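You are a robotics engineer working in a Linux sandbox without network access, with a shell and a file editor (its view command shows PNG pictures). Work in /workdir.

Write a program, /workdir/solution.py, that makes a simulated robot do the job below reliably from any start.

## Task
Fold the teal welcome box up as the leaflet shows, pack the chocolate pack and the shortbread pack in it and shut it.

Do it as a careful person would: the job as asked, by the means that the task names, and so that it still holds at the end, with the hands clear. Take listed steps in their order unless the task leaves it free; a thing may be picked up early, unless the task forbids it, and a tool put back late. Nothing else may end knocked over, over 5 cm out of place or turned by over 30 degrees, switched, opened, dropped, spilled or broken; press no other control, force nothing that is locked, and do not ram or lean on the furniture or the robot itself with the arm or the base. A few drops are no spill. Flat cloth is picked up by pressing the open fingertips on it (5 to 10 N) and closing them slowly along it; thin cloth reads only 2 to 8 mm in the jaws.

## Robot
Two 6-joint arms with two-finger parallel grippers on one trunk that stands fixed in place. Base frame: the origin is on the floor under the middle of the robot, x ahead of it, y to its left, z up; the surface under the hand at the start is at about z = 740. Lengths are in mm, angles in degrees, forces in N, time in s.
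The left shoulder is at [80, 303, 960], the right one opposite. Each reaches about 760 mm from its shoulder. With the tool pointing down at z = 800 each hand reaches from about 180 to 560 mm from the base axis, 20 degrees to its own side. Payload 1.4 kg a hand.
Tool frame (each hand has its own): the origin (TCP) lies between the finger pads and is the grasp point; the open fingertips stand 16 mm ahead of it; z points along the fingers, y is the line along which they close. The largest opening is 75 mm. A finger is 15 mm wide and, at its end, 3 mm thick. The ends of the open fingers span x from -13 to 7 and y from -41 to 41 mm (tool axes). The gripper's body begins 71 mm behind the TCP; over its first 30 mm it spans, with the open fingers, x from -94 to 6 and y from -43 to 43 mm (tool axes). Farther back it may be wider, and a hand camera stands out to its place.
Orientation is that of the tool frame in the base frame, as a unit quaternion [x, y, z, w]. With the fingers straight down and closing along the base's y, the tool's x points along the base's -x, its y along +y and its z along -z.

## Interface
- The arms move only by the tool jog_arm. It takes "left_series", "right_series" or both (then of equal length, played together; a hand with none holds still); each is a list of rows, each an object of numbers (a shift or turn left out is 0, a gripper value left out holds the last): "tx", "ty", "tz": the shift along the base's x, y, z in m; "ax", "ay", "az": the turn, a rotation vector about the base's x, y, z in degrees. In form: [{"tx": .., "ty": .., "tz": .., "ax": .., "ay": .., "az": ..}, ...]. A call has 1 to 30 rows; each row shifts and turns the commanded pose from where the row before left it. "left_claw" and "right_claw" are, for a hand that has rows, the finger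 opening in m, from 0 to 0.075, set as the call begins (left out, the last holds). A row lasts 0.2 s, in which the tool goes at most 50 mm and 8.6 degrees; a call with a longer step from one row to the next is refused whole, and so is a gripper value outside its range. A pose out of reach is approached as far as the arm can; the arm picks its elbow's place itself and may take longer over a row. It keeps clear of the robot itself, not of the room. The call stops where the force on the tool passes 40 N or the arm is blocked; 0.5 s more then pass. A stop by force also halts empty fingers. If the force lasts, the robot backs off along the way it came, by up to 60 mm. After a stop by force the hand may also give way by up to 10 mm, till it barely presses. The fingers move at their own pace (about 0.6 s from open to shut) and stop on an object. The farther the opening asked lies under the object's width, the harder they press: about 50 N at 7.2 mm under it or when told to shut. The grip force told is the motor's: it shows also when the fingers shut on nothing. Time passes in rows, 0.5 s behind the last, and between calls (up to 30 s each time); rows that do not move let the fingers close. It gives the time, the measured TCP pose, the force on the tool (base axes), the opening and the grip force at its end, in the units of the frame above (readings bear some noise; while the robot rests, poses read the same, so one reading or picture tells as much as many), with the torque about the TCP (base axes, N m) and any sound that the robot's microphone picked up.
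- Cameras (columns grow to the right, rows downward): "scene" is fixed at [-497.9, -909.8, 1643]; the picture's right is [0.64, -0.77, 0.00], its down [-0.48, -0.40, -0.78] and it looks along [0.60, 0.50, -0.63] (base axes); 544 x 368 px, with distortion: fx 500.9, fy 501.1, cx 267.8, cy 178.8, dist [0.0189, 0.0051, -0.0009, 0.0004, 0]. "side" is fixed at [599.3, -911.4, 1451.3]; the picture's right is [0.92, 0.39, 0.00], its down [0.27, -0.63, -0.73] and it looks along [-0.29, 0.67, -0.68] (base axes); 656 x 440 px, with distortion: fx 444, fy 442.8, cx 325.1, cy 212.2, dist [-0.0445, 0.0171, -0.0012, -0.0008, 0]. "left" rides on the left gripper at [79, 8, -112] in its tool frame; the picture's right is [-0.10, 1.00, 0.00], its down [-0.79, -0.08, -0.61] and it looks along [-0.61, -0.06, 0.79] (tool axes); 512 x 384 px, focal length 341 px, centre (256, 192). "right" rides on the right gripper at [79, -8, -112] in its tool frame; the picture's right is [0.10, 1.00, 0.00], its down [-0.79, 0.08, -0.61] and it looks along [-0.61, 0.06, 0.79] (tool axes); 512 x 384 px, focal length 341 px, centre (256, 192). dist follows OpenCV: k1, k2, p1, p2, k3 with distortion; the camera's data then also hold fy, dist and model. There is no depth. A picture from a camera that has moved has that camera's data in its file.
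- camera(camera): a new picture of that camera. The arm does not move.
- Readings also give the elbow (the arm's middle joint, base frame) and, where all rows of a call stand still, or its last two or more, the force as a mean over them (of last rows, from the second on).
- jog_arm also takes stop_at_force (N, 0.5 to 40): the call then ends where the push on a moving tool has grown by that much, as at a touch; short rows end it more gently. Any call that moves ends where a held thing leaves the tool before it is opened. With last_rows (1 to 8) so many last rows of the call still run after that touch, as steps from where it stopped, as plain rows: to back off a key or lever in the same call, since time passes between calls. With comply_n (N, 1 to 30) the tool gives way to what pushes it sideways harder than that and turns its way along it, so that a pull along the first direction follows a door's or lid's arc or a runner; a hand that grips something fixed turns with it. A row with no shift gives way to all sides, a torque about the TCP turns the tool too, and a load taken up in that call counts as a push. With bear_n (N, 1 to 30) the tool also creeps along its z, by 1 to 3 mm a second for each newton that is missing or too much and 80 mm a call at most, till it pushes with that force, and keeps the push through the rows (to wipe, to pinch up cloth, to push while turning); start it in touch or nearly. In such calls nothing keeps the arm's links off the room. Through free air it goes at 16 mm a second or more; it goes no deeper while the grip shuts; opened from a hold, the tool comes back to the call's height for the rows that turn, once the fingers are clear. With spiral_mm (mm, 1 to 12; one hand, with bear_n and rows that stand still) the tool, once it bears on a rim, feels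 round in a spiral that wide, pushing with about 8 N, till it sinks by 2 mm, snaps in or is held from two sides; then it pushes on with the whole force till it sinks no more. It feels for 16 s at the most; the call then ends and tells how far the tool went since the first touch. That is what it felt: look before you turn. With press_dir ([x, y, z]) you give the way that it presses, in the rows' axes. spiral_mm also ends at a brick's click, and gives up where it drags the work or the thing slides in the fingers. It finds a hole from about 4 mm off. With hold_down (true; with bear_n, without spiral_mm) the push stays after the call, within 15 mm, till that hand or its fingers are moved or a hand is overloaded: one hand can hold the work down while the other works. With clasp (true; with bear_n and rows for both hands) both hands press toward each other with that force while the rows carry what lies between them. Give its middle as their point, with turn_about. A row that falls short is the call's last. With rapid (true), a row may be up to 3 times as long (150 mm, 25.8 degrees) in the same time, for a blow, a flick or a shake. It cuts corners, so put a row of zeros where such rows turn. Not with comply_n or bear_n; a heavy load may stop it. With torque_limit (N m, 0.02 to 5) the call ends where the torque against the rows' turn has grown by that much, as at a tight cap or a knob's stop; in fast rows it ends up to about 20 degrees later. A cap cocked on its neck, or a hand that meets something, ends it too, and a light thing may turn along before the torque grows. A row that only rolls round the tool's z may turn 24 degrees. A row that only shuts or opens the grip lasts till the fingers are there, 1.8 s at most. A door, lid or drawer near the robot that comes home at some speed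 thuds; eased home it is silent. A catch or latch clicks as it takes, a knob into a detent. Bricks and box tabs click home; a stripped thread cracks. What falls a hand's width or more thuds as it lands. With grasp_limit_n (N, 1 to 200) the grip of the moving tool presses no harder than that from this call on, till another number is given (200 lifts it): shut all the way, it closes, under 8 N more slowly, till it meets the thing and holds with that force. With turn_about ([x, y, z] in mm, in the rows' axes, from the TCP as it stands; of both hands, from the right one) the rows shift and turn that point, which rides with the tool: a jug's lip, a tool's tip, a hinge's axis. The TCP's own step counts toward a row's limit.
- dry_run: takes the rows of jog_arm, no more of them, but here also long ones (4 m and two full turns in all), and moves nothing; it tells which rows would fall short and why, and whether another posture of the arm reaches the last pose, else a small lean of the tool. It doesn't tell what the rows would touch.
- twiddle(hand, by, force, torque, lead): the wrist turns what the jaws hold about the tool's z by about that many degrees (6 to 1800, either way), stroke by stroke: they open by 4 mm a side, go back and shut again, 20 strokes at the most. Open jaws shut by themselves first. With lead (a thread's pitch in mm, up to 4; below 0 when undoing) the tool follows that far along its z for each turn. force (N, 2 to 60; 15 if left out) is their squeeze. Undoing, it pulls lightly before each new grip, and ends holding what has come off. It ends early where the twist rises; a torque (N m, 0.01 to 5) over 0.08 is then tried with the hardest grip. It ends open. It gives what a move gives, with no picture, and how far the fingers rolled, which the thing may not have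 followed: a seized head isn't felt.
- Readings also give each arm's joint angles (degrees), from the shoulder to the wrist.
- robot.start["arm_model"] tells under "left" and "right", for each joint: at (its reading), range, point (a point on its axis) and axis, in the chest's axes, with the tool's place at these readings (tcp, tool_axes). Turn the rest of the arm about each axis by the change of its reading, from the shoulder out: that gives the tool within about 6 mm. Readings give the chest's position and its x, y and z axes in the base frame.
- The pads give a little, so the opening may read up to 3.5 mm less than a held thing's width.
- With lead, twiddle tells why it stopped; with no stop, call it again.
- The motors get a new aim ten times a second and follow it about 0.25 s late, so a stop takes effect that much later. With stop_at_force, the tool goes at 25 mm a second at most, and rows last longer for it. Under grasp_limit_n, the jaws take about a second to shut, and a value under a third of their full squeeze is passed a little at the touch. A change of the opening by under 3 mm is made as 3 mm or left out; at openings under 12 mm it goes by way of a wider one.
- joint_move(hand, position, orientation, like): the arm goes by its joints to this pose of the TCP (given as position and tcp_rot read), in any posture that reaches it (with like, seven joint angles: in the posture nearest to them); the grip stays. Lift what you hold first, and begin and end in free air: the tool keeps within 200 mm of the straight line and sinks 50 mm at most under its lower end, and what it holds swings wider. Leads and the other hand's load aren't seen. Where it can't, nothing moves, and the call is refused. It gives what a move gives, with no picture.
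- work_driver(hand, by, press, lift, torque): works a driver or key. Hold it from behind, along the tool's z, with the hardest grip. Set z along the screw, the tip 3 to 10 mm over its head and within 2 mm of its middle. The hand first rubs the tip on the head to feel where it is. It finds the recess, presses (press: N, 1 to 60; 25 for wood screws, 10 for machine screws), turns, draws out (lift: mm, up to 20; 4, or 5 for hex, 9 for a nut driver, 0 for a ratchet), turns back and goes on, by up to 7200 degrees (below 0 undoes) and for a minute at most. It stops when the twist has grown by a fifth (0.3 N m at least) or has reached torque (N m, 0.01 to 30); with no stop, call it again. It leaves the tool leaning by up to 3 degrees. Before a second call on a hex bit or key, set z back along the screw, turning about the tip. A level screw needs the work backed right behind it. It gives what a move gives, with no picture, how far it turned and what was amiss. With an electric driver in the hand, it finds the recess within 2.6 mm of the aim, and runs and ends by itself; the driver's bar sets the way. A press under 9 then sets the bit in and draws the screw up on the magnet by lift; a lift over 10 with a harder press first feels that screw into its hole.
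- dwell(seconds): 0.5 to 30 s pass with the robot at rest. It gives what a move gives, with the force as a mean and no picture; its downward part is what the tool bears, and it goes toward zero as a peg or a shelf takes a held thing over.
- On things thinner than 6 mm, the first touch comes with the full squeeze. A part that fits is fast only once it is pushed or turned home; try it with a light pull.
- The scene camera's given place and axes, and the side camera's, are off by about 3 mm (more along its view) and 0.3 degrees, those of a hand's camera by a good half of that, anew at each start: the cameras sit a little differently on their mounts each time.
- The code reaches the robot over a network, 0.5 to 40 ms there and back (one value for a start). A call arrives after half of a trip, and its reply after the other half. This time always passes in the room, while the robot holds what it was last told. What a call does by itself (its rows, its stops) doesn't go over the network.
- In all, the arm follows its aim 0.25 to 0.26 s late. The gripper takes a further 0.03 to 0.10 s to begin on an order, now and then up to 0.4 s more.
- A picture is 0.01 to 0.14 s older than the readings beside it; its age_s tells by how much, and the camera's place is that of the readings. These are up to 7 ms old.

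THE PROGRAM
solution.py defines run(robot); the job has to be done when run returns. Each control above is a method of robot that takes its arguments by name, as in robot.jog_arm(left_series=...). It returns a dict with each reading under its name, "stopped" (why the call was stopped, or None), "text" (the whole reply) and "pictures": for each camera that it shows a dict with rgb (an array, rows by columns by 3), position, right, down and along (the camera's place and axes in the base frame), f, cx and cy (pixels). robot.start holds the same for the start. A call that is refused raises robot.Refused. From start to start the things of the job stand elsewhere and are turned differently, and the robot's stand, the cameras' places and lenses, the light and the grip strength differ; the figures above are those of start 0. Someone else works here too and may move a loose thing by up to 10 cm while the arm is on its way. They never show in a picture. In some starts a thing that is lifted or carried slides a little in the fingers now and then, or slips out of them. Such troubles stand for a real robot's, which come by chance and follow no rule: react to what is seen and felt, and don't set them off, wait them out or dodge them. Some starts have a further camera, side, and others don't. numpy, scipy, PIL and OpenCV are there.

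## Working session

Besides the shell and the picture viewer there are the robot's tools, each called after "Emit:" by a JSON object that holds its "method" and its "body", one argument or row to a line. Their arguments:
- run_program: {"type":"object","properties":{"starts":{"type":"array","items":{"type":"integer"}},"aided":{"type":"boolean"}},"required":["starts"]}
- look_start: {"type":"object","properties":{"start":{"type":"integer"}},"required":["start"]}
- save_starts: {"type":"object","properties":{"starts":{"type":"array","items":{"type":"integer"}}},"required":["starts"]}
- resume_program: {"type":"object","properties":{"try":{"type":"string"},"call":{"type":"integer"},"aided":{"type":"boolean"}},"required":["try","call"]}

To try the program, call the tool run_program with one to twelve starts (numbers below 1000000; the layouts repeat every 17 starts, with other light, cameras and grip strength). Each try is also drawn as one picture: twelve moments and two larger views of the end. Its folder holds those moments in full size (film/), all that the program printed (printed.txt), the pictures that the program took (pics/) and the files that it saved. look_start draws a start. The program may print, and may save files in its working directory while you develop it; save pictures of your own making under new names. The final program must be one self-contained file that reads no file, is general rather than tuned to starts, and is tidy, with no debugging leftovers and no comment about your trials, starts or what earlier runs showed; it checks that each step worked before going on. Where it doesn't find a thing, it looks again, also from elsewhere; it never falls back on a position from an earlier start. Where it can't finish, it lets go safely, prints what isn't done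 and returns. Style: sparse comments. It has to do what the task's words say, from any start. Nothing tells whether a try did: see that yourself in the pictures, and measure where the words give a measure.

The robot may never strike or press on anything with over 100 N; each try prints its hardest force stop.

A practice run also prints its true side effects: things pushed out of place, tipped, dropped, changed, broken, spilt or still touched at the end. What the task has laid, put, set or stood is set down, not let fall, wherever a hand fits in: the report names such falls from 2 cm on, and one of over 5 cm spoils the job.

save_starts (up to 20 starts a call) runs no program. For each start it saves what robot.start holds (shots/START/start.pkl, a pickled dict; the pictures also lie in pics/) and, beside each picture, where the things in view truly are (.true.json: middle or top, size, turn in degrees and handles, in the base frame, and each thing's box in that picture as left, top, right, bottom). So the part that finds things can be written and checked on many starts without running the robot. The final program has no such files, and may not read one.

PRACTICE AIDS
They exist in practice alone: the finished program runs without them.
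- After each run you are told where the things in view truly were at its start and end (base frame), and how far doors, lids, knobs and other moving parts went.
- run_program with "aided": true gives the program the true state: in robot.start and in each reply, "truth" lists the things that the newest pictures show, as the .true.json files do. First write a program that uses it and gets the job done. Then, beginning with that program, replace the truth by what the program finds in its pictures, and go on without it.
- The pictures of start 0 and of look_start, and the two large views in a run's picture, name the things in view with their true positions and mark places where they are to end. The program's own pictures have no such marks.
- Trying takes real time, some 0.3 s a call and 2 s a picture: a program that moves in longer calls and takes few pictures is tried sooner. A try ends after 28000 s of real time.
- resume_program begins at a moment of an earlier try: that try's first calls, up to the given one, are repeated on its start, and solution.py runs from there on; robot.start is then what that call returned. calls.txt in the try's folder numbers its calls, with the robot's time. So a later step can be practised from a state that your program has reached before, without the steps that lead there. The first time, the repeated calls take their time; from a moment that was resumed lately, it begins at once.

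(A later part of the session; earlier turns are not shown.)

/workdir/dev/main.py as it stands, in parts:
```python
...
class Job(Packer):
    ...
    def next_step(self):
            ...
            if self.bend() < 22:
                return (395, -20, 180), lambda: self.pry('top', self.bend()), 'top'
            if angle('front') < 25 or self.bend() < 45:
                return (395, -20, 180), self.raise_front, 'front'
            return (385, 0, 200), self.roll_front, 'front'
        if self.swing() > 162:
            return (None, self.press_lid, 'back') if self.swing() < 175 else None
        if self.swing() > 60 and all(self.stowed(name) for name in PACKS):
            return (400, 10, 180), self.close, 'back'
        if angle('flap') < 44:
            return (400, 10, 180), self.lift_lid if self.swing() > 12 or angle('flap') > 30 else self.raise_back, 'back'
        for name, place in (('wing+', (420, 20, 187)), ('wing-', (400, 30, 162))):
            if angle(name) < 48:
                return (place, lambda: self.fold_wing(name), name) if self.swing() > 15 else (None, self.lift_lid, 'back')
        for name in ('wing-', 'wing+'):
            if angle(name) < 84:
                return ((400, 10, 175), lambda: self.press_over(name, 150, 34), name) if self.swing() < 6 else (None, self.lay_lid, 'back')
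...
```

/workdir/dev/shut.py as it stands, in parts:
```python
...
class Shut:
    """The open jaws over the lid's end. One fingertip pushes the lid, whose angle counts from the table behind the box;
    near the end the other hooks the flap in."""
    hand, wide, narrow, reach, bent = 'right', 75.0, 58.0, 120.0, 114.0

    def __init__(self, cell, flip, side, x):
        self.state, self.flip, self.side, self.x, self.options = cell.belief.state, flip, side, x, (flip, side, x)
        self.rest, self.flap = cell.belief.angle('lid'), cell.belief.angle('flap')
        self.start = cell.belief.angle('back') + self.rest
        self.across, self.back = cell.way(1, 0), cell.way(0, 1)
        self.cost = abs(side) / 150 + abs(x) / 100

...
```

```bash
cd /workdir/dev; cat arm.py job.py
```

```text
from kin import *
from contextlib import suppress
from functools import lru_cache

# ---------------------------------------------------------------- arms

RAD = np.pi / 180
UP = np.array([0, 0, 1.0])
# Calibration: joint zeros, base shift, base tilt, sag, backlash, link lengths, camera shift and turn.
CAL_MEAN = np.r_[np.zeros(11), np.array([0.05, 0, 0.5, 0.5]) * RAD, np.full(6, -0.1 * RAD), np.zeros(10)]
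CAL_SD = np.r_[np.array([2, 1.5, 1.5, 3.5, 3.5, 3.5]) * RAD, 10, 10, 10, 0.5 * RAD, 0.5 * RAD,
               np.array([0.12, 0.12, 0.6, 0.6]) * RAD, np.full(6, 0.08 * RAD), 1.5, 1.5, 1.5, 1.5,
               1.2, 1.2, 1.2, np.full(3, 0.2 * RAD)]
STIFF = np.array([80, 80, 80, 10, 10, 10.0])
# How far each joint trails its command: by friction, by friction under load, at rest, and by sag under load.
TRAIL_MEAN = np.array([[0.45, 1.55, 0.9, 1.15, 1.2, 0.8], [0, 0.3, 0, 0, 0, 0], [0, -0.2, 0.3, -0.15, 0, 0], [0] * 6]).T * RAD
TRAIL_SD = np.array([[0.15, 0.3, 0.25, 0.3, 0.3, 0.25], [0.01, 0.2, 0.05, 0.1, 0.05, 0.05],
                     [0.05, 0.5, 0.6, 0.3, 0.1, 0.1], [0.01, 0.3, 0.2, 0.3, 0.15, 0.15]]).T * RAD
LOAD_MID, LOAD_SPAN = np.array([0, 7.5, 4.6, 0.3, 0, 0]), np.array([1, 4, 1, 0.6, 0.4, 0.4])


JITTER = np.array([0.08, 0.1, 0.2, 0.12, 0.1, 0.1]) * RAD
JOINT_SETS = [np.array([k >> j & 1 for j in range(6)], bool) for k in range(1, 64)]


def gravity(hand, q):
    return joint_loads(hand, tuple(q))


@lru_cache(8)
def joint_loads(hand, q):
    o, axes, _, R = chain(hand, q)
    centres = np.array([(o[1] + o[2]) / 2, (o[2] + o[3]) / 2, (o[3] + o[4]) / 2,
                        o[4] + 20 * R[:, 2], o[4] + 75 * R[:, 2]])
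    weight = np.array([14.4, 9.6, 4.6, 3.9, 6.9]) / 1000
    lever = [weight[max(j - 1, 0):] @ (centres[max(j - 1, 0):] - o[j]) for j in range(6)]
    return np.array([a[1] * m[0] - a[0] * m[1] for a, m in zip(axes, lever)])


def jacobian(hand, q, point=(0, 0, 0)):
    o, axes, p, R = chain(hand, q)
    return np.vstack([np.cross(axes, p + R @ point - o).T, axes.T])


def real_fk(hand, q, cal, way=0.0):
    """The true tool pose at the motor readings q, the joints having last moved in the sense of way."""
    load = gravity(hand, q)
    q = q + cal[:6] + cal[15:21] * way
    q[1:5] += cal[11:15] * load[1:5]
    R = rx(cal[9]) @ ry(cal[10]) @ rz(q[0])
    p = np.array([60, 300 * SIGN[hand], 960]) + cal[6:9] + 20 * R[:, 0]
    R = R @ ry(q[1])
    p = p + (264 + cal[21]) * R[:, 2]
    R = R @ ry(q[2])
    p = p + R @ [245 + cal[22], 0, 60]
    R = R @ ry(q[3])
    p = p + (74 + cal[23]) * R[:, 0]
    R = R @ rz(q[4]) @ rx(q[5])
    return p + R @ [166.3 + cal[24], 0, -44], R @ TOOL0


def finger_points(width, side):
    """Convex pieces of one finger, in the tool frame."""
    levels = [(16, -5, 3), (0, -20, 6.5), (-40, -57, 20), (-58, -94, 27), (-72, -94, 27)]
    rings = [[(x, side * (width / 2 + y), z) for x in (6.5, x0) for y in (0, thick)] for z, x0, thick in levels]
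    return [np.array(a + b, float) for a, b in zip(rings, rings[1:])]


def cuboid(lo, hi):
    return np.array([(x, y, z) for x in (lo[0], hi[0]) for y in (lo[1], hi[1]) for z in (lo[2], hi[2])], float)


def hand_pieces(width):
    half = max(45, width / 2 + 27)
    return finger_points(width, 1) + finger_points(width, -1) + [
        cuboid((-94, -half, -101), (7, half, -60)), cuboid((-80, -32, -200), (-13, 32, -101)),
        cuboid((-15, -14, -131), (75, 14, -117)), cuboid((72, -24, -142), (106, 24, -106))]


def arm_links(hand, q):
    """The ends of the links and of the wrist's motor, all about 42 mm in radius."""
    o, axes, _, _ = chain(hand, q)
    knee = o[2] + rz(q[0]) @ ry(q[1] + q[2]) @ [55, 0, 58]
    return np.array([(o[1], o[2]), (o[2], knee), (knee, o[3]), (o[3], o[4]), (o[4], o[4] + 76 * axes[4])])


def arm_spine(hand, q):
    return np.vstack([np.linspace(a, b, int(np.linalg.norm(b - a) / 36) + 2)[1:] for a, b in arm_links(hand, q)])


class Arm:
    def __init__(self, hand, start):
        self.hand = hand
        self.cal = CAL_MEAN.copy()
        self.trail, self.trail_var = TRAIL_MEAN.copy(), np.array([np.diag(sd ** 2) for sd in TRAIL_SD])
        self.cmd = read_pose(start, hand)
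        self.synced = True
        self.read(start)
        self.aim, self.push = self.q.copy(), np.zeros(6)
        p, R = self.cmd
        cam = start['pictures'][hand]
        self.mount = (R.T @ (cam['position'] - p), R.T @ camera_axes(cam))

    def read(self, reply):
        self.q = ik(self.hand, *read_pose(reply, self.hand))[0]
        self.width, self.grip = reply[self.hand + '_width'], reply[self.hand + '_grip_force']
        self.force = np.array(reply[self.hand + '_wrist_force'])
        self.behind = ik(self.hand, *self.cmd)[0] - self.q
        lag, sag = self.band(self.q)
        self.way = np.clip((self.behind - sag) / (0.3 * lag), -1, 1)

    def band(self, q):
        """Half the width and the middle of the band of commands that leave each joint standing at q."""
        load = (gravity(self.hand, q) - LOAD_MID) / LOAD_SPAN
        return self.trail[:, 0] + self.trail[:, 1] * load, self.trail[:, 2] + self.trail[:, 3] * load

    def learn(self, moved):
        """Refine the bands after a free move that ended with these joint steps."""
        load = (gravity(self.hand, self.q) - LOAD_MID) / LOAD_SPAN
        for j in np.flatnonzero(np.abs(moved) > 0.7 * RAD):
            h = np.array([self.push[j], self.push[j] * load[j], 1, load[j]])
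            gain = self.trail_var[j] @ h / (h @ self.trail_var[j] @ h + (0.25 * RAD) ** 2)
            self.trail[j] += gain * np.clip(self.behind[j] - h @ self.trail[j], -RAD, RAD)
            self.trail_var[j] += np.diag([1, 0, 4, 0]) * (0.02 * RAD) ** 2 - np.outer(gain, h @ self.trail_var[j])

    def pose(self):
        return real_fk(self.hand, self.q, self.cal, self.way)

    def camera(self, cal):
        p, R = real_fk(self.hand, self.q, cal, self.way)
        return p + R @ (self.mount[0] + cal[25:28]), R @ rot(cal[28:31]) @ self.mount[1]

    def solve(self, p, R):
        """Motor angles that bring the true tool to this pose, and their margin."""
        pn, Rn = np.array(p, float), R
        for _ in range(4):
            q = ik(self.hand, pn, Rn)[0]
            pt, Rt = real_fk(self.hand, q, self.cal)
            pn, Rn = pn + p - pt, R @ Rt.T @ Rn
        return ik(self.hand, pn, Rn)

    def strain(self, q, force, point=(0, 0, 16)):
        """How far the joints' commands must lead for a push, kept short of what counts as a blocked arm."""
        lead = jacobian(self.hand, q, point)[:3].T @ force / 1000 / STIFF
        return lead * min(1, 112 / (np.linalg.norm(jacobian(self.hand, q)[:3] @ lead) + 1e-9))

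    def command(self, q, force=None, point=(0, 0, 16)):
        """The command that leads the joints to q against their friction, with a push of the tool's point on top."""
        self.push = np.clip(self.push + (q - self.aim) / (0.08 * RAD), -1, 1)
        self.aim = q
        strain = np.zeros(6)
        if force is not None:
            strain = self.strain(q, force, point)
            if force[2] < -2:
                self.push[1] = 1
        lag, sag = self.band(q)
        return np.clip(q + strain + lag * self.push + sag, Q_LO + 0.02, Q_HI - 0.02)

    def row(self, q):
        p, R = fk(self.hand, q)
        step = np.r_[(p - self.cmd[0]) / 1000, np.degrees(rotvec(R @ self.cmd[1].T))]
        self.cmd = (p, R)
        return step


def claw_value(width):
    return float(np.clip(width, 0, 75)) / 1000


def camera_axes(cam):
    return Rot.from_matrix(np.c_[cam['right'], cam['down'], cam['along']]).as_matrix()


def between(a, b, t):
    return a[0] + (np.asarray(b[0], float) - a[0]) * t, rot(rotvec(b[1] @ a[1].T) * t) @ a[1]


def line(a, b, step=25.0, turn=5.0):
    """Poses from a (left out) to b, at most step mm and turn degrees apart."""
    n = max(np.linalg.norm(np.subtract(b[0], a[0])) / step, np.linalg.norm(rotvec(b[1] @ a[1].T)) / RAD / turn, 1)
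    n = int(np.ceil(n))
    return [between(a, b, (k + 1) / n) for k in range(n)]


class Trouble(Exception):
    pass


class Slip(Trouble):
    pass


class Rig:
    """Both arms, moved by true tool poses."""

    def __init__(self, robot):
        self.robot = robot
        self.arms = {h: Arm(h, robot.start) for h in SIGN}
        self.heard = ''

    def take(self, reply):
        for arm in self.arms.values():
            if arm.hand + '_position' in reply:
                arm.read(reply)
            if reply.get('stopped'):
                arm.synced = False
        self.heard += ' '.join(s for s in reply['text'].split('\n') if 'heard' in s)
        if reply.get('stopped'):
            raise (Slip if 'left the tool' in reply['stopped'] else Trouble)(reply['stopped'].split(';')[0])
        return reply

    def sync(self, arm):
        p, R = fk(arm.hand, arm.q)
        arm.cmd, arm.synced = (p, R), True
        arm.aim, arm.push = arm.q.copy(), np.zeros(6)
        self.take(self.robot.joint_move(hand=arm.hand, position=p.tolist(),
                                        orientation=Rot.from_matrix(R).as_quat().tolist()))

    def play(self, commands, claws=None, rest=1, **options):
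        """Send joint commands, a list for each hand; those of two hands are played together."""
        n = max(len(c) for c in commands.values())
        steps = {h: [] for h in commands}
        for k in range(n):
            new = {h: self.arms[h].row(c[min(k, len(c) - 1)]) for h, c in commands.items()}
            parts = int(np.ceil(max(max(np.linalg.norm(s[:3]) / 0.048, np.linalg.norm(s[3:]) / 8.4, 1e-9)
                                    for s in new.values())))
            for h, s in new.items():
                steps[h] += [s / parts] * parts
        for h in steps:
            steps[h] += [np.zeros(6)] * rest
        for k in range(0, len(next(iter(steps.values()))), 30):
            args = {h + '_series': [dict(zip(('tx', 'ty', 'tz', 'ax', 'ay', 'az'), map(float, s))) for s in rows[k:k + 30]]
                    for h, rows in steps.items()}
            args.update({h + '_claw': claw_value(w) for h, w in (claws or {}).items()})
            reply = self.take(self.robot.jog_arm(**args, **options))
            if 'out of reach' in reply['text']:
                for h in commands:
                    self.arms[h].synced = False
                return False
        return True

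    def follow(self, paths, claws=None, force=None, rest=1, point=(0, 0, 16), **options):
        """Lead the hands through true poses, one each row."""
        commands = {}
        for h, path in paths.items():
            arm = self.arms[h]
            if not arm.synced:
                self.sync(arm)
            commands[h] = [arm.command(arm.solve(*pose[:2])[0], pose[2] if len(pose) > 2 else (force or {}).get(h), point)
                           for pose in path]
        return self.play(commands, claws, rest, **options)

    def target(self, hand):
        arm = self.arms[hand]
        return real_fk(hand, arm.aim if arm.synced else arm.q, arm.cal)

    def go(self, hand, p, R, step=25.0, turn=5.0, claw=None, force=None, rest=1, **options):
        return self.follow({hand: line(self.target(hand), (p, R), step, turn)}, None if claw is None else {hand: claw},
                           {hand: force}, rest, **options)

    def grip(self, hand, width, rows=3, **options):
        return self.take(self.robot.jog_arm(**{hand + '_series': [{'tx': 0.0}] * rows, hand + '_claw': claw_value(width)}, **options))

    def land(self, hand, p, R, point, rise=12.0, within=1.8, care=np.diag([1.0, 1, 0])):
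        """Set a point of the hand down, and again with a correction while the readings put it beside its place."""
        shift = np.zeros(3)
        for k in range(5):
            self.go(hand, p + shift + rise * UP, R, 12, rest=0)
            self.go(hand, p + shift - 3 * UP, R, 5)
            at, axes = self.arms[hand].pose()
            error = care @ (p + R @ point - at - axes @ point)
            if np.linalg.norm(error) < within + 0.3 * k:
                break
            shift += 0.85 * error
        return error

    def settle(self, hand, p, R, within=1.0, tries=5, point=(0, 0, 16), lever=25):
        """Bring a point of a free hand to its place by the readings, with the joints that answer best."""
        arm = self.arms[hand]
        goal = p + R @ point
        for k in range(tries + 1):
            at, axes = arm.pose()
            error = np.r_[goal - at - axes @ point, lever * rotvec(R @ axes.T)]
            if np.linalg.norm(error) < within or k == tries:
                return np.linalg.norm(error)
            J = jacobian(hand, arm.q, point) * np.repeat([1, lever], 3)[:, None]
            lag, sag = arm.band(arm.q)
            taut = (arm.behind - sag) / lag
            reach = np.linalg.norm(J[:3], axis=0)
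            best = (np.inf, None)
            for use in JOINT_SETS:
                step = np.zeros(6)
                step[use] = np.linalg.solve(J[:, use].T @ J[:, use] + 100 * np.eye(use.sum()), J[:, use].T @ error)
                doubt = JITTER * reach * np.where(taut * np.sign(step) > 0.6, 1, 1.6) * use
                cost = ((J @ step - error) ** 2).sum() + (doubt ** 2).sum()
                best = min(best, (cost, step), key=lambda b: b[0])
            step, now = best[1], arm.q + arm.behind
            fresh = arm.q + step + sag + 0.9 * lag * np.sign(step)
            nudge = np.where(taut * np.sign(step) > 0.8, now + step, fresh)
            arm.aim, arm.push = arm.q + step, np.where(step != 0, np.sign(step), np.clip(taut, -1, 1))
            self.play({hand: [np.where(step != 0, nudge, now)]})
from plan import *


class Cell(Rig):
    """The robot with what it knows of the table."""

    def __init__(self, robot):
        super().__init__(robot)
        self.packs, self.fixtures, self.rim, self.holder = {}, NOTHING, None, None
        self.belief = Belief(self.arms, self.packs)
        self.random = np.random.default_rng(0)

    def spot(self, x, y, z=0.0):
        """A point of the box's frame (z over the table) in the room."""
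        place = self.belief.place
        return rz(place[2]) @ [x, y, z] + [place[0], place[1], TABLE]

    def way(self, x, y, z=0.0):
        return rz(self.belief.place[2]) @ [x, y, z]

    def in_box(self, p):
        return (p - self.spot(0, 0)) @ rz(self.belief.place[2])

    def space(self, hand, skip=None, postures=None):
        """The room for a hand. Work on the panels in skip leaves these out, and lets the fingertips brush what they hang on."""
        frames = [panel_frame(self.belief.state, name) for name in NAMES]
        clouds = {name: cloud @ R.T + t for name, cloud, (R, t) in zip(NAMES, PANEL_CLOUDS, frames)}
        brushed = clouds.pop(PANELS[skip[0]][0], NOTHING) if skip else NOTHING
        things = np.vstack([cloud for name, cloud in clouds.items() if name not in (skip or ())] +
                           [surface(pack.corners(), 6) for pack in self.packs.values()] + [NOTHING])
        other = self.arms[OTHER[hand]]
        return Space(self.arms[hand], other, postures or [(other.q, other.width)],
                     things if skip is None else things[things[:, 2] > TABLE + 8], brushed, self.fixtures)

    def beside(self, move):
        """The room for the other hand during a move."""
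        arm = self.arms[move.hand]
        return self.space(OTHER[move.hand], (), [(arm.solve(*pose[:2])[0], pose[2]) for pose in move.outline(True)])

    def choose(self, moves, skip):
        """The moves that fit while the other hand is parked, best first. A move has a hand, an outline of poses and a cost."""
        spaces = {hand: self.space(hand, skip, [(ik(OTHER[hand], *HOME[OTHER[hand]])[0], 75)]) for hand in SIGN}
        for move in moves:
            move.fit = spaces[move.hand].rate(move.outline())
        return sorted((move for move in moves if move.fit > 0), key=lambda move: move.cost - move.fit)

    def route(self, hand, goal, width, space=None, room=25.0):
        """Joint rows from here to the goal angles that keep clear of everything, or None."""
        arm, space = self.arms[hand], space or self.space(hand)
        start = arm.aim if arm.synced else arm.q
        first_width = max(width, arm.width)
        ends = np.array([space.gaps(start, first_width), space.gaps(goal, width)])

        def raised(q, by):
            p, R = fk(hand, q)
            inward = unit([60 - p[0], 300 * SIGN[hand] - p[1], 0])
            for lean, back in ((0, 0), (10, 0), (20, 0), (20, 40), (30, 80)):
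                up, margin = ik(hand, p + by * UP + back * inward, rot(np.cross(UP, inward) * lean * RAD) @ R)
                if margin > 0.05:
                    return up
            return q

        def clear(rows, slack):
            tips = np.array([fk(hand, q)[0] for q in [start] + rows])
            gone = np.cumsum(np.linalg.norm(np.diff(tips, axis=0), axis=1))
            for q, s in zip(rows, gone):
                need = np.minimum(room, (ends + 0.25 * np.maximum([[s - slack], [gone[-1] - s - slack]], 0)).min(0) - 3)
                if (np.array(space.gaps(q, first_width if s < 120 else width)) < need).any():
                    return False
            return True
        home = ik(hand, *HOME[hand])[0]
        detours = [(0, 0, []), (0, 60, []), (60, 0, []), (60, 60, []), (120, 120, []), (200, 200, []),
                   (60, 60, [home]), (140, 140, [home]), (220, 220, [home])]
        for slack, (first, last, via) in [(0, detour) for detour in detours] + [(70, detour) for detour in detours[3:]]:
            stops = [start] + ([raised(start, first)] if first else []) + via + ([raised(goal, last)] if last else []) + [goal]
            if clear([q for a, b in zip(stops, stops[1:]) for q in joint_line(hand, a, b, 20, 5)], slack):
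                return [q for a, b in zip(stops, stops[1:]) for q in joint_line(hand, a, b)]
        return None

    def travel(self, hand, p, R, width=None, room=25.0):
        arm = self.arms[hand]
        if not arm.synced:
            self.sync(arm)
        goal, margin = arm.solve(p, R)
        rows = self.route(hand, goal, arm.width if width is None else width, room=room) if margin > 0.02 else None
        if rows is None:
            raise Trouble(f'the {hand} hand has no free way to {np.round(p)}')
        self.run_rows(hand, rows, width)

    def run_rows(self, hand, rows, width=None):
        arm = self.arms[hand]
        rows = rows[:-1] + [rows[-1] + 0.3 * (([arm.aim] + rows)[-2] - rows[-1]), rows[-1]]
        moved = rows[-1] - ([arm.aim] * 3 + rows)[-4]
        if self.play({hand: [arm.command(q) for q in rows]}, None if width is None else {hand: width}):
            arm.learn(moved * (moved * arm.push > 0) * (np.abs(arm.push) == 1))

    def picture(self, name):
        return self.robot.camera(camera=name)['pictures'][name]

    def look(self, name, *sweep):
        return self.belief.update(name, self.picture(name), *sweep)[1] > SURE

    def worth(self, hand, q):
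        """How much a picture from these joint angles would tell."""
        belief, arm = self.belief, self.arms[hand]
        blank = dict(rgb=np.zeros((384, 512, 3), np.uint8), f=340.6, cx=256, cy=192)
        kept, arm.q = arm.q, q
        view = belief.view(hand, blank)
        A = belief.sensitivity(hand, blank)
        arm.q = kept
        uv, _, J, _ = visible_edges(view, belief.place, belief.angles)
        J = J[view.inside(uv, 100, 15)]
        H = J.T @ J
        noise = np.diag(np.r_[np.full(3, 0.6), np.full(3, 0.12 * RAD), np.zeros(len(H) - 6)] ** 2)
        H = H @ np.linalg.inv(np.eye(len(H)) + noise @ H)
        return np.linalg.slogdet(np.eye(len(H)) + A @ belief.P @ A.T @ H)[1] * min(1, len(J) / 60)

    def vantage(self, hand, centre, spread, distances, worth, sight=(-0.42, 0, 0.9), tries=24):
        """Take the hand's camera to the best of some places from which it sees a point."""
        arm, space = self.arms[hand], self.space(hand)
        if not arm.synced:
            self.sync(arm)
        unsure = np.sqrt(np.trace(self.belief.P[self.belief.SLOT[hand], self.belief.SLOT[hand]][3:6, 3:6])) > 4 * RAD
        options = []
        for _ in range(800):
            aim = centre + np.r_[self.random.uniform(-spread, spread, 2), 0]
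            ahead = bearing(hand, aim)
            R = leaning(ahead + self.random.uniform(-90, 90), self.random.uniform(-10, 40), ahead + 180 + self.random.uniform(-95, 95))
            way = R @ unit(sight)
            p = aim - way * self.random.uniform(*distances) - R @ arm.mount[0]
            q, margin = ik(hand, p, R)
            if margin > 0.15 and way[2] < -0.5 and abs(p[1]) < 540 and min(space.gaps(q, 75)) > (60 if unsure else 35):
                options.append((worth(q, way) - 0.7 * np.abs(q - arm.q).max(), len(options), q))
                if len(options) == tries:
                    break
        for _, _, q in sorted(options, reverse=True)[:6]:
            rows = self.route(hand, q, 75, space, 45 if unsure else 25)
            if rows:
                self.run_rows(hand, rows, 75)
                return True
        return False

    def survey(self, hand, at=None, spread=110.0, sweep=()):
        """Look at the box from where the hand's camera learns most about it."""
        return (self.vantage(hand, self.spot(0, 30) if at is None else at, spread, (210, 360), lambda q, way: self.worth(hand, q))
                and self.look(hand, *sweep))

    def peer(self, hand, at, distance, sight=(-0.42, 0, 0.9)):
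        """A steep view of a point on the table, or None."""
        if self.vantage(hand, np.r_[at[:2], TABLE], 8, (distance, distance + 70), lambda q, way: -20 * way[2], sight):
            return self.belief.view(hand, self.picture(hand))
        return None

    def locate(self, hand):
        for tries in range(6):
            if self.survey(hand):
                return
            self.belief.loosen(5, 2, 2 * tries)
            if tries % 2:
                self.look('scene')
        raise Trouble('the box is not to be seen where it was')

    def check(self, hand, name, spread=10.0):
        """See where a crease has come to rest."""
        self.belief.expect(name, self.belief.angle(name), spread)
        self.belief.loosen(6, 2)
        k, scores = NAMES.index(name), np.zeros(len(SWEEP))
        for tries in range(5):
            R, t = (part[k] for part in panel_frames(self.belief.place, self.belief.angles))
            seen = self.survey(hand, (R @ OUTLINES[k].mean(0) + t) * [1, 1, 0] + TABLE * UP, 45 + 15 * tries, (name, scores))
            lead = scores.max() - scores[np.abs(SWEEP - SWEEP[scores.argmax()]) > 12].max()
            if seen and lead > 16 - 4 * tries and self.belief.doubt(name) < 2 + tries:
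                return self.belief.angle(name)
            self.belief.expect(name, self.belief.angle(name), spread)
            if not seen:
                self.belief.loosen(creases=6)
        raise Trouble(f'the {name} is not to be seen')

    def review(self, hand, names, shapes):
        """See which of some sets of angles these creases have; the first one takes the most room."""
        states, merits = [shaped(self.belief.state, dict(zip(names, shape))) for shape in shapes], np.zeros(len(shapes))
        middle = panel_frame(states[0], names[0])[0] @ OUTLINES[NAMES.index(names[0])].mean(0) + panel_frame(states[0], names[0])[1]
        for _ in range(3):
            self.belief.assume(states[0])
            if self.vantage(hand, middle, 50, (270, 380), lambda q, way: self.worth(hand, q)):
                picture = self.picture(hand)
                for k, state in enumerate(states):
                    self.belief.assume(state)
                    for name in names:
                        self.belief.expect(name, self.belief.angle(name), 7)
                    merits[k] += self.belief.match(hand, picture, np.zeros(len(NAMES), bool))[1].merit
                self.note('review', None, merits)
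            if np.diff(np.sort(merits))[-1] > 80:
                break
        self.belief.assume(states[merits.argmax()])

    def park(self, hand):
        if np.linalg.norm(self.arms[hand].pose()[0] - HOME[hand][0]) > 40:
            self.travel(hand, *HOME[hand])


def bearing(hand, p):
    return np.degrees(np.arctan2(p[1] - 300 * SIGN[hand], p[0] - 60))


OTHER = {'left': 'right', 'right': 'left'}
HOME = {h: (np.array([290, 400 * s, 990.0]), leaning(20 * s, 15, 180 + 20 * s)) for h, s in SIGN.items()}
```

```bash
cd /workdir/dev; cat lid.py front.py ears.py; sed -i 's/(400, 10, 180), self.close/(400, 10, 190), self.close/' main.py; sed -i 's/75.0, 58.0, 120.0, 114.0/75.0, 64.0, 120.0, 114.0/' shut.py; ./X 082_start7/ck_919.pkl "J.bring(400,10,190); save(J,'placed'); J.close()"
```

```text
from front import *

LID = carried_by('back')


class Lay:
    """Shut fingertips that push the open lid down onto the table."""
    hand = 'right'

    def __init__(self, cell, turn, lean):
        self.state, self.options, ahead = cell.belief.state, (turn, lean), cell.belief.place[2] / RAD + 180
        self.angles = {name: cell.belief.angle(name) for name in ('back', 'lid')}
        self.R = leaning(ahead + turn, lean, ahead + 180)
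        self.cost = abs(lean - 10) / 100 + abs(turn) / 300

    def pose(self, share, gap=0.0, force=0.0):
        R, t = panel_frame(shaped(self.state, {name: share * angle for name, angle in self.angles.items()}), 'lid')
        return R @ [0, 205, HALF + gap] + t - self.R @ lowest_corner(self.R, (-3, 3)), self.R, -force * UP

    def outline(self, shared=False):
        return [(*self.pose(*stage)[:2], 0, 0 * UP) for stage in ((1, 35), (0, 0), (0, 80))]


class Lid(Front):
    def swing(self):
        """The lid's angle from the table behind the box."""
        return self.belief.angle('back') + self.belief.angle('lid')

    def steadying(self):
        return self.choose([Prop(self, flip, lean, shift) for flip in (1, -1) for lean in range(-45, 46, 15) for shift in (-30, 0, 30)], FRONT)

    def raise_back(self):
        """Roll the tray over its back edge, so that the table folds the back wall up against it."""
        grip, _ = self.plan('roll the tray over', lambda: [
            Grip(self, 'front', 'right', flip, lean, shift, 22, [({}, 0, 0), ({'roll': high}, 0, 0), ({'roll': 0, 'back': sets_to(high)}, 0, 0)],
                 abs(lean) / 200 + abs(shift) / 500 - high / 40)
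            for flip in (1, -1) for lean in range(-45, 46, 15) for shift in (0, -25, 25) for high in (60, 70, 80, 88)], FRONT)
        hand, (p, R) = grip.hand, grip.pose(grip.states[0])
        if self.seize(grip):
            self.follow({hand: [(*grip.pose(state), -5 * UP) for state in grip.steps(1, 1.5)]}, point=(self.spot(0, 81.5) - p) @ R)
            self.note('roll', hand, np.degrees(rotvec(self.arms[hand].pose()[1] @ R.T)))
            self.wait(9)
            self.follow({hand: [grip.pose(state) for state in grip.steps(2)]})
            self.belief.assume(grip.states[-1])
            self.belief.expect('lid', self.belief.angle('lid'), 3)
        self.release(grip, grip.states[0])
        return self.check(hand, 'back')

    def lift_lid(self):
        """Carry the back wall upright by the lid's flap, and fold the flap in if it is not yet."""
        def grips():
            rest = self.belief.angle('flap')
            ends = [[({'back': back, 'flap': high}, 0, 8), ({'back': 40, 'flap': sets_to(high) + 3}, 0, 0)] for back, high in ((35, 110), (25, 110), (25, 95))]
            return [Scoop(self, 'flap', rest, 'right', flip, lean, shift,
                          [({'flap': low}, 0, 0), ({'back': 50, 'flap': flat}, 0, 0), ({'back': top}, 0, 8), ({'back': 50}, 0, 0)] + end,
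                          abs(lean) / 200 + (low - 2 * top - sum(end[0][0].values())) / 60 + abs(shift) / 1000 - flat / 300)
                    for flip in (1, -1) for lean in range(-45, 46, 15) for shift in (0, -25, 25) for flat in {0, min(round(rest), 20)}
                    for low in (max(rest, 20), max(rest + 12, 40)) for top in (90, 80) for end in ends]
        hand = self.work('take hold of the flap', grips, ['flap'] if self.swing() > 12 else LID[::-1], self.steadying)
        self.check(hand, 'back')
        return self.check(hand, 'flap')

    def fold_wing(self, name):
        hand = self.work(f'turn the {name}', lambda: [
            Scoop(self, name, self.belief.angle(name), 'right', flip, lean, shift,
                  [({name: low}, 0, 0), ({name: high}, 0, 9), ({name: sets_to(high) + 4}, 0, 0)], abs(lean) / 200 + (low - high) / 60 + abs(shift - 222) / 200)
            for flip in (1, -1) for low in (50, 60) for high in (98, 110, 125) for lean in range(-75, 76, 15) for shift in (222, 245)],
            [name], self.steadying)
        self.check(hand, 'back')
        return self.check(hand, name)

    def lay_lid(self):
        """Lay the lid back on the table, where its wings can be creased hard."""
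        lay, hold = self.plan('lay the lid down', lambda: [Lay(self, turn, lean) for turn in (-45, 0, 45) for lean in (0, 10, 20, 30)],
                              LID, self.steadying)
        self.travel(lay.hand, *lay.pose(1, 35)[:2], 0)
        self.follow({lay.hand: [lay.pose(1, 10)] + [lay.pose(share) for share in np.linspace(1, 0, 12)] + [lay.pose(0, 0, 4)]})
        self.wait(10)
        self.follow({lay.hand: [lay.pose(0, gap) for gap in (0, 10, 30, 60, 80)]})
        self.unhold(hold)
        self.belief.expect('lid', 0, 2)
        self.belief.expect('back', 0, 3)
        return self.check(lay.hand, 'back')
from ears import *


class Roll(Crease):
    """One fingertip pushes the inner wall over and down, the jaws close on the doubled wall, and the hand's heel presses it home."""
    hand, flip, reach, heel = 'left', -1, 36.0, np.array([-94, 0, -60.0])

    def __init__(self, cell, tilt, shift):
        super().__init__(cell.belief.state, 'front', shift)
        self.tilt, self.options = tilt, (tilt, shift)
        self.R = frame(-UP - np.tan(21 * RAD) * self.axis, self.out)
        self.corner, self.front, self.bend = lowest_corner(self.R, [0])[0], cell.belief.angle('front'), cell.bend()
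        self.wide = 54 if self.bend < 80 else 45
        self.cost = abs(shift - 55) / 40 + abs(tilt - 30) / 60

    def tip(self, width):
        return np.array([self.corner, self.flip * width / 2, 16])

    def touch(self, front, bend, gap=0.0):
        reach = np.interp(front, (40, 90), (24, self.reach))
        return (self.origin + 49.2 * self.along(front) + 6.7 * self.along(front + np.clip(bend - 8, 0, 90)) +
                reach * self.along(front + bend) - (HALF + gap) * self.along(front + bend + 90))

    def pose(self, front, bend, gap=0.0):
        R = rot(-self.axis * self.tilt * np.clip((125 - bend) / 65, 0, 1) * RAD) @ self.R
        return self.touch(front, bend, gap) - R @ self.tip(self.wide), R

    def behind(self, front, gap=0.0):
        """The outer fingertip at the front wall."""
        R = rot(-self.axis * self.tilt * RAD) @ self.R
        return self.origin + 41 * self.along(front) - (HALF + gap) * self.along(front + 90) - R @ self.tip(-68), R

    def clamp(self, width, inside, height=18.0):
        """The inner fingertip so far inside the front wall's crease."""
        return self.origin - inside * self.out + height * UP - self.R @ self.tip(width), self.R

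    def outline(self, shared=False):
        first = (*self.pose(self.front, self.bend, 30), self.wide) if self.bend < 80 else (*self.behind(self.front, 12), 68)
        return [(*first, 0 * UP), (*self.clamp(12, 10), 12, -8 * UP)] + [(*self.pose(90, bend), self.wide, -12 * UP) for bend in (70, 95, 140)]


class Front(Ears):
    def bend(self):
        """How far the inner wall is turned against the front wall."""
        return self.belief.angle('top') + self.belief.angle('inner')

    def locked(self):
        return self.heard.count('click') > 1

    def raise_front(self):
        """Carry the front wall up by the inner wall's edge, and then bend it well over at its top."""
        hand = self.work('raise the front', lambda: [
            Scoop(self, 'top', self.bend(), 'left', flip, lean, 0,
                  [({'top': low, 'inner': 0}, 0, 0), ({'top': 77}, 0, 0), ({'front': 90, 'top': 12}, 3, 7), ({'front': 50, 'top': 52}, 0, 0),
                   ({'front': 26, 'top': high}, -2, 8), ({'front': 40, 'top': 62, 'inner': 5}, 0, 0)], abs(lean) / 200 + (low - high) / 60, 4)
            for flip in (1, -1) for low in (65, 72) for high in (109, 116, 122) for lean in range(-45, 46, 15)],
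            FRONT, lambda: self.weights('right', [(x, y) for x in (-30, 0, 30) for y in (-25, 0, 20)], 16))
        return self.check(hand, 'front')

    def stand_front(self, roll):
        """Push the front wall upright, by its inner wall or, if that is far over, from behind; give the bend that results."""
        hand = roll.hand
        if roll.bend < 80:
            self.travel(hand, *roll.pose(roll.front, roll.bend, 30), roll.wide)
            self.go(hand, *roll.pose(roll.front, roll.bend, 4), 10)
            self.follow({hand: [roll.pose(*stage) for stage in np.linspace((roll.front, roll.bend), (90, 80), 16)]})
        else:
            p, R = roll.behind(roll.front, 12)
            self.travel(hand, p - 45 * R[:, 2], R, 68)
            self.go(hand, p, R, 10)
            self.follow({hand: [roll.behind(front) for front in np.linspace(roll.front, 94, 9)]})
            self.note('behind', hand)
            self.go(hand, *roll.pose(90, min(roll.bend, 128)), 6, claw=roll.wide)
        self.note('stood', hand)

    def turn_in(self, roll):
        """Push the inner wall down, as hard as it takes; give how far inside the fingertip ends."""
        hand, force, tip = roll.hand, 2.0, roll.tip(roll.wide)
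        for bend in [bend for bend in (92, 104, 116, 128) if bend > roll.bend] + [140]:
            way = roll.along(bend + 180)
            for _ in range(7):
                self.follow({hand: [(*roll.pose(90, bend), force * way)]}, point=tip)
                p, R = self.arms[hand].pose()
                short = (roll.touch(90, bend) - p - R @ tip) @ way
                force = np.clip(force + np.clip(short / 5, -3, 2.5), 0, 18)
                if short < 5:
                    break
            self.note(f'roll {bend}', None, self.in_box(p + R @ tip), f'f {force:.1f} short {short:.0f}')
        return (roll.origin - p - R @ tip) @ roll.out

    def press_home(self, roll, inside):
        """Close the jaws on the doubled wall, and press on its top till the tabs click into their slots."""
        hand, arm = roll.hand, self.arms[roll.hand]
        for width in (47, 40, 33, 27, 21, 15, 10):
            if width < arm.width:
                inside = min(inside - 0.5, width - HALF)
                with suppress(Slip):
                    self.follow({hand: [(*roll.clamp(width, inside), -3 * UP)]}, {hand: width})
                self.note(f'clamp {width}', hand, arm.grip, self.heard)
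        if arm.width > 12:
            self.grip(hand, 3)
        self.wait(8)
        self.note('waited', hand, arm.grip)
        for force, width in ((7, 10), (14, 10), (20, 10), (24, 10), (27, 10), (30, 10), (30, 5), (30, 10), (15, 14), (30, 10)):
            with suppress(Slip):
                self.follow({hand: [(*roll.clamp(10, 8, 14), -force * (UP + 0.2 * roll.out))] * 3}, {hand: width}, point=roll.heel)
                self.wait(2.5)
            self.note(f'down {force}', hand, arm.grip, arm.force, self.heard)
            if self.locked():
                break

    def roll_front(self):
        roll, hold = self.plan('roll the inner wall in', lambda: [Roll(self, tilt, shift) for tilt in (28, 35) for shift in (45, 55, 62)],
                               NAMES, lambda: self.weights('right', [(x, y) for x in (-40, 0, 40) for y in (50, 106, 160)], 14))
        hand, arm = roll.hand, self.arms[roll.hand]
        if roll.bend > 160:
            self.travel(hand, *roll.clamp(34, 20, 85), 34)
            self.go(hand, *roll.clamp(34, 20, 24), 8)
            self.press_home(roll, 20)
        else:
            self.stand_front(roll)
            self.press_home(roll, self.turn_in(roll))
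        with suppress(Slip):
            self.follow({hand: [(*roll.clamp(10, 8, 18), -force * UP) for force in (16, 8, 0)]}, point=roll.heel)
        self.grip(hand, arm.width + 28)
        self.go(hand, *roll.clamp(10, 8, 125), 12)
        self.unhold(hold)
        self.note('off', hand)
        if self.locked():
            for name in FRONT + ['side+', 'side-', 'front ear+', 'front ear-']:
                self.belief.expect(name, 90, 4)
            return self.locate(hand)
        self.review_front(hand)

    def review_front(self, hand):
        """See how far the front wall and its inner wall have sprung back."""
        self.belief.loosen(4, 2, 5)
        self.review(hand, FRONT, [(50, 40, 12), (52, 35, 70), (52, 62, 50), (90, 78, 102), (45, 10, 40), (0, 20, 10)])
        self.check(hand, 'front', 15)
        self.check(hand, 'inner', 20)
from folds import *


class Ears(Folder):
    def twists(self, name, hand, shift, radii, leans):
        """Grips from the upper end of a panel's crease, which turn it over by the wrist."""
        low, down = self.belief.angle(name), -np.sign(Crease(self.belief.state, name, 0).axis[2])
        return [Grip(self, name, hand, flip, down * (90 - lean), shift, radii[flip * down > 0],
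                     [({}, 0, 0), ({name: high}, 0, 8), ({name: sets_to(high) + 3}, 0, 0)], abs(lean) / 200 + (142 - high) / 40)
                for flip in (1, -1) for high in (142, 132, 115, 95, 75, 60) for lean in leans if sets_to(high) > low + 4]

    def fold_ear(self, name):
        hand = 'left' if 'front' in name else 'right'
        spots = [(x, y) for x in (-40, 40) for y in (-106, -50, 50, 106, 190)]
        self.work(f'turn the {name}', lambda: self.twists(name, hand, 117 if '+' in name else -117, {True: 37, False: 26}, range(-30, 46, 15)),
                  carried_by('side' + name[-1]), lambda: self.weights(OTHER[hand], spots, 10))
        return self.check(hand, name)
```

Emit:
{"method": "resume_program", "body": {
  "try": "082_start7",
  "call": 919,
  "aided": true
}}

```text
start 7: the program ran to its end; ended at 1870 s after 52 calls; force stops 0; side effects: none; picture: runs/083_start7/film.png
truly, at the start (base frame, mm): teal welcome box middle [308.0, -10.0, 741.0], turned -153.0 degrees; chocolate pack middle [421.0, 267.0, 749.0], turned 93.0 degrees; teal welcome box inside top [309.0, -12.0, 743.0], turned -153.0 degrees; shortbread pack middle [294.0, 238.0, 750.0], turned 8.0 degrees; teal welcome box right side middle [205.0, -63.0, 741.0], turned to 0.0 degrees (shut 90.0, open 0.0); teal welcome box front wall middle [259.0, 84.0, 741.0], turned to -0.0 degrees (shut 90.0, open 0.0); teal welcome box wall top middle [246.0, 109.0, 741.0], turned to -0.0 degrees (shut 90.0, open 0.0); teal welcome box right front ear middle [155.0, 32.0, 741.0], turned to -0.0 degrees (shut 90.0, open 0.0); teal welcome box back wall middle [357.0, -104.0, 741.0], turned to -0.0 degrees (shut 90.0, open 0.0); teal welcome box right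 back ear middle [254.0, -157.0, 741.0], turned to 0.0 degrees (shut 90.0, open 0.0); teal welcome box inner wall middle [234.0, 133.0, 741.0], turned to 0.0 degrees (shut 90.0, open 0.0); teal welcome box left side middle [411.0, 43.0, 741.0], turned to 0.0 degrees (shut 90.0, open 0.0); teal welcome box left front ear middle [361.0, 139.0, 741.0], turned to -0.0 degrees (shut 90.0, open 0.0); teal welcome box left back ear middle [459.0, -51.0, 741.0], turned to 0.0 degrees (shut 90.0, open 0.0); teal welcome box lid middle [403.0, -194.0, 741.0], turned to 0.0 degrees (shut 90.0, open 0.0); teal welcome box right lid wing middle [311.0, -246.0, 741.0], turned to 0.0 degrees (shut 90.0, open 0.0)
truly, at the end (base frame, mm): teal welcome box middle [397.0, 8.0, 741.0], turned -170.0 degrees; chocolate pack middle [436.0, 10.0, 752.0], turned 100.0 degrees; shortbread pack middle [360.0, -2.0, 753.0], turned -81.0 degrees; teal welcome box lid middle [398.0, 1.0, 788.0], turned to 94.6 degrees (shut 90.0, open 0.0); teal welcome box right lid wing middle [312.0, -11.0, 769.0], turned to 88.3 degrees (shut 90.0, open 0.0); teal welcome box right side middle [307.0, -7.0, 766.0], turned to 89.6 degrees (shut 90.0, open 0.0); teal welcome box wall top middle [383.0, 86.0, 791.0], turned to 83.3 degrees (shut 90.0, open 0.0); teal welcome box right front ear middle [322.0, 75.0, 766.0], turned to 89.6 degrees (shut 90.0, open 0.0); teal welcome box lid flap middle [385.0, 77.0, 764.0], turned to 85.1 degrees (shut 90.0, open 0.0); teal welcome box inner wall middle [384.0, 82.0, 767.0], turned to 95.8 degrees (shut 90.0, open 0.0); teal welcome box front wall middle [383.0, 89.0, 766.0], turned to 89.5 degrees (shut 90.0, open 0.0); teal welcome box right back ear middle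 [347.0, -80.0, 766.0], turned to 89.5 degrees (shut 90.0, open 0.0); teal welcome box back wall middle [411.0, -73.0, 766.0], turned to 87.6 degrees (shut 90.0, open 0.0); teal welcome box left lid wing middle [483.0, 19.0, 769.0], turned to 91.7 degrees (shut 90.0, open 0.0); teal welcome box left side middle [487.0, 24.0, 766.0], turned to 89.6 degrees (shut 90.0, open 0.0); teal welcome box left back ear middle [474.0, -58.0, 766.0], turned to 89.6 degrees (shut 90.0, open 0.0)
truly, parts that move: teal welcome box right side turns from 90 (shut) to 0 (open) degrees: 0 at the start, 0 to 89.6 on the way, 89.6 at the end; teal welcome box front wall turns from 90 (shut) to 0 (open) degrees: -0 at the start, -0 to 90.5 on the way, 89.5 at the end; teal welcome box wall top turns from 90 (shut) to 0 (open) degrees: -0 at the start, -0 to 83.4 on the way, 83.3 at the end; teal welcome box right front ear turns from 90 (shut) to 0 (open) degrees: -0 at the start, -0 to 90 on the way, 89.6 at the end; teal welcome box back wall turns from 90 (shut) to 0 (open) degrees: -0 at the start, -0 to 90.5 on the way, 87.6 at the end; teal welcome box right back ear turns from 90 (shut) to 0 (open) degrees: 0 at the start, 0 to 91.5 on the way, 89.5 at the end; teal welcome box inner wall turns from 90 (shut) to 0 (open) degrees: 0 at the start, 0 to 101.2 on the way, 95.8 at the end; teal welcome box left side turns from 90 (shut) to 0 (open) degrees: 0 at the start, 0 to 89.6 on the way, 89.6 at the end
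```

```bash
cd /workdir; dev/G 083_start7 220 | tail -60; tail -12 runs/083_start7/printed.txt
```

```text
919 move the box ('left', -1, 30, 0, {'place': array([400. , 10. , 3.3])}) None 0.65 394,10 y-180 side+=89 side-=89 fear+=90 fear-=90 bear+=84 bear-=84 front=90 top=79 inner=100 back=38 flap=63 wing+=89 wing-=93
922 shut tip [ -3.4 -78.5 28.6] w 9.0 27.2 394,10 y180 
923 stage 1 tip [ 7.3 -75.1 29. ] w 9.0 396,8 y-170 
927 shut the lid (1, -30, 12) (-20, -30, 60, 270) 0.41 397,8 y-170 
939 pinned tip [-15.5 -77.3 49.2] w 0.0 [-20.5 -76.1 46.5] 397,8 y-170 
945 narrow tip [ 7.2 -53.6 118.4] w 64.0 397,8 y-170 bear+=90 bear-=90 top=82 inner=97 back=90 lid=62
946 hook tip [-15.7 -77.6 49.1] w 0.0 [152. 80.] [ 6.8 -70. 102.7] [ 3.7 -73.6 104.4] 397,8 y-170 back=87 lid=67 flap=74
947 hook tip [-15.6 -77.6 49.1] w 0.0 [152. 97.] [ 6.8 -62.5 97.9] [ 4.9 -63.7 98. ] 397,8 y-170 back=84 lid=70 flap=93
948 hook tip [-15.6 -77.6 49.1] w 0.0 [152. 114.] [ 6.8 -53.8 95.5] [ 5.1 -53.5 96.7] 397,8 y-170 flap=112
949 hook tip [-15.6 -77.6 49.1] w 0.0 [158. 112.] [ 6.8 -58.7 82.7] [ 6.4 -57.9 84.5] 397,8 y-170 lid=72
950 hook tip [-15.7 -77.6 49.1] w 0.0 [163. 110.] [ 6.8 -62. 71.6] [ 6.5 -60.5 74. ] 397,8 y-170 lid=76
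951 hook tip [-15.7 -77.6 49.1] w 0.0 [169. 108.] [ 6.8 -64.5 57.6] [ 7.2 -63.3 57.8] 397,8 y-170 back=86 lid=82
952 unhooked tip [ 8.1 -36.5 65.1] w 64.1 397,8 y-170 lid=90 flap=89
955 home 3 tip [ 8.2 -37.2 56.8] w 64.3 [-5.6 -8.9 5.5] 397,8 y-170 back=89 lid=94 flap=86
956 home 5 tip [ 7.4 -37.7 56.9] w 64.1 [-6.3 -7.9 7. ] 397,8 y-170 
957 home 8 tip [ 7.8 -38. 56.5] w 64.1 [-4.9 -6.7 10.8] 397,8 y-170 
959 free tip [ -0.5 -45.9 206.8] w 64.1 397,8 y-170 
963 review [-28. -23. -32. -46. -29. 131. 145. 145.] 397,8 y-170 
965 review [ 9. 28. 42. -78. 7. 329. 344. 346.] 397,8 y-170 
967 review [ -33. -2. 2. -138. -42. 461. 476. 479.] 397,8 y-170 
 seen lid 93 true 95 in 4
cpu 9 calls 971 time 1870.1
```

View /workdir/runs/083_start7/film.png

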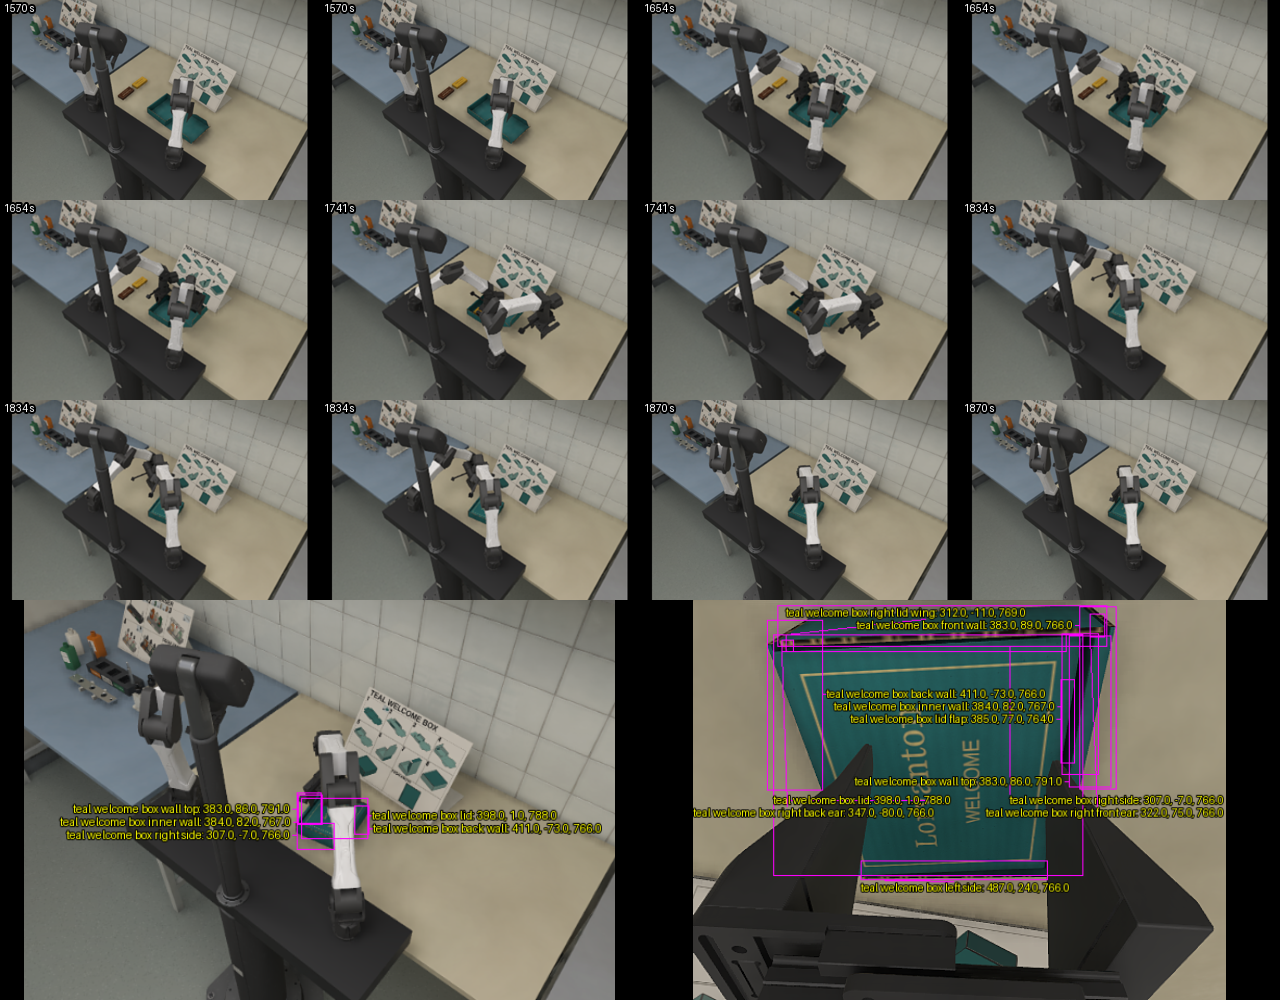

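```bash
cd /workdir/dev; ./X 078_start7/ck_551.pkl "J.bring(385,0,200); J.roll_front()"
```

```text
(no output)
```

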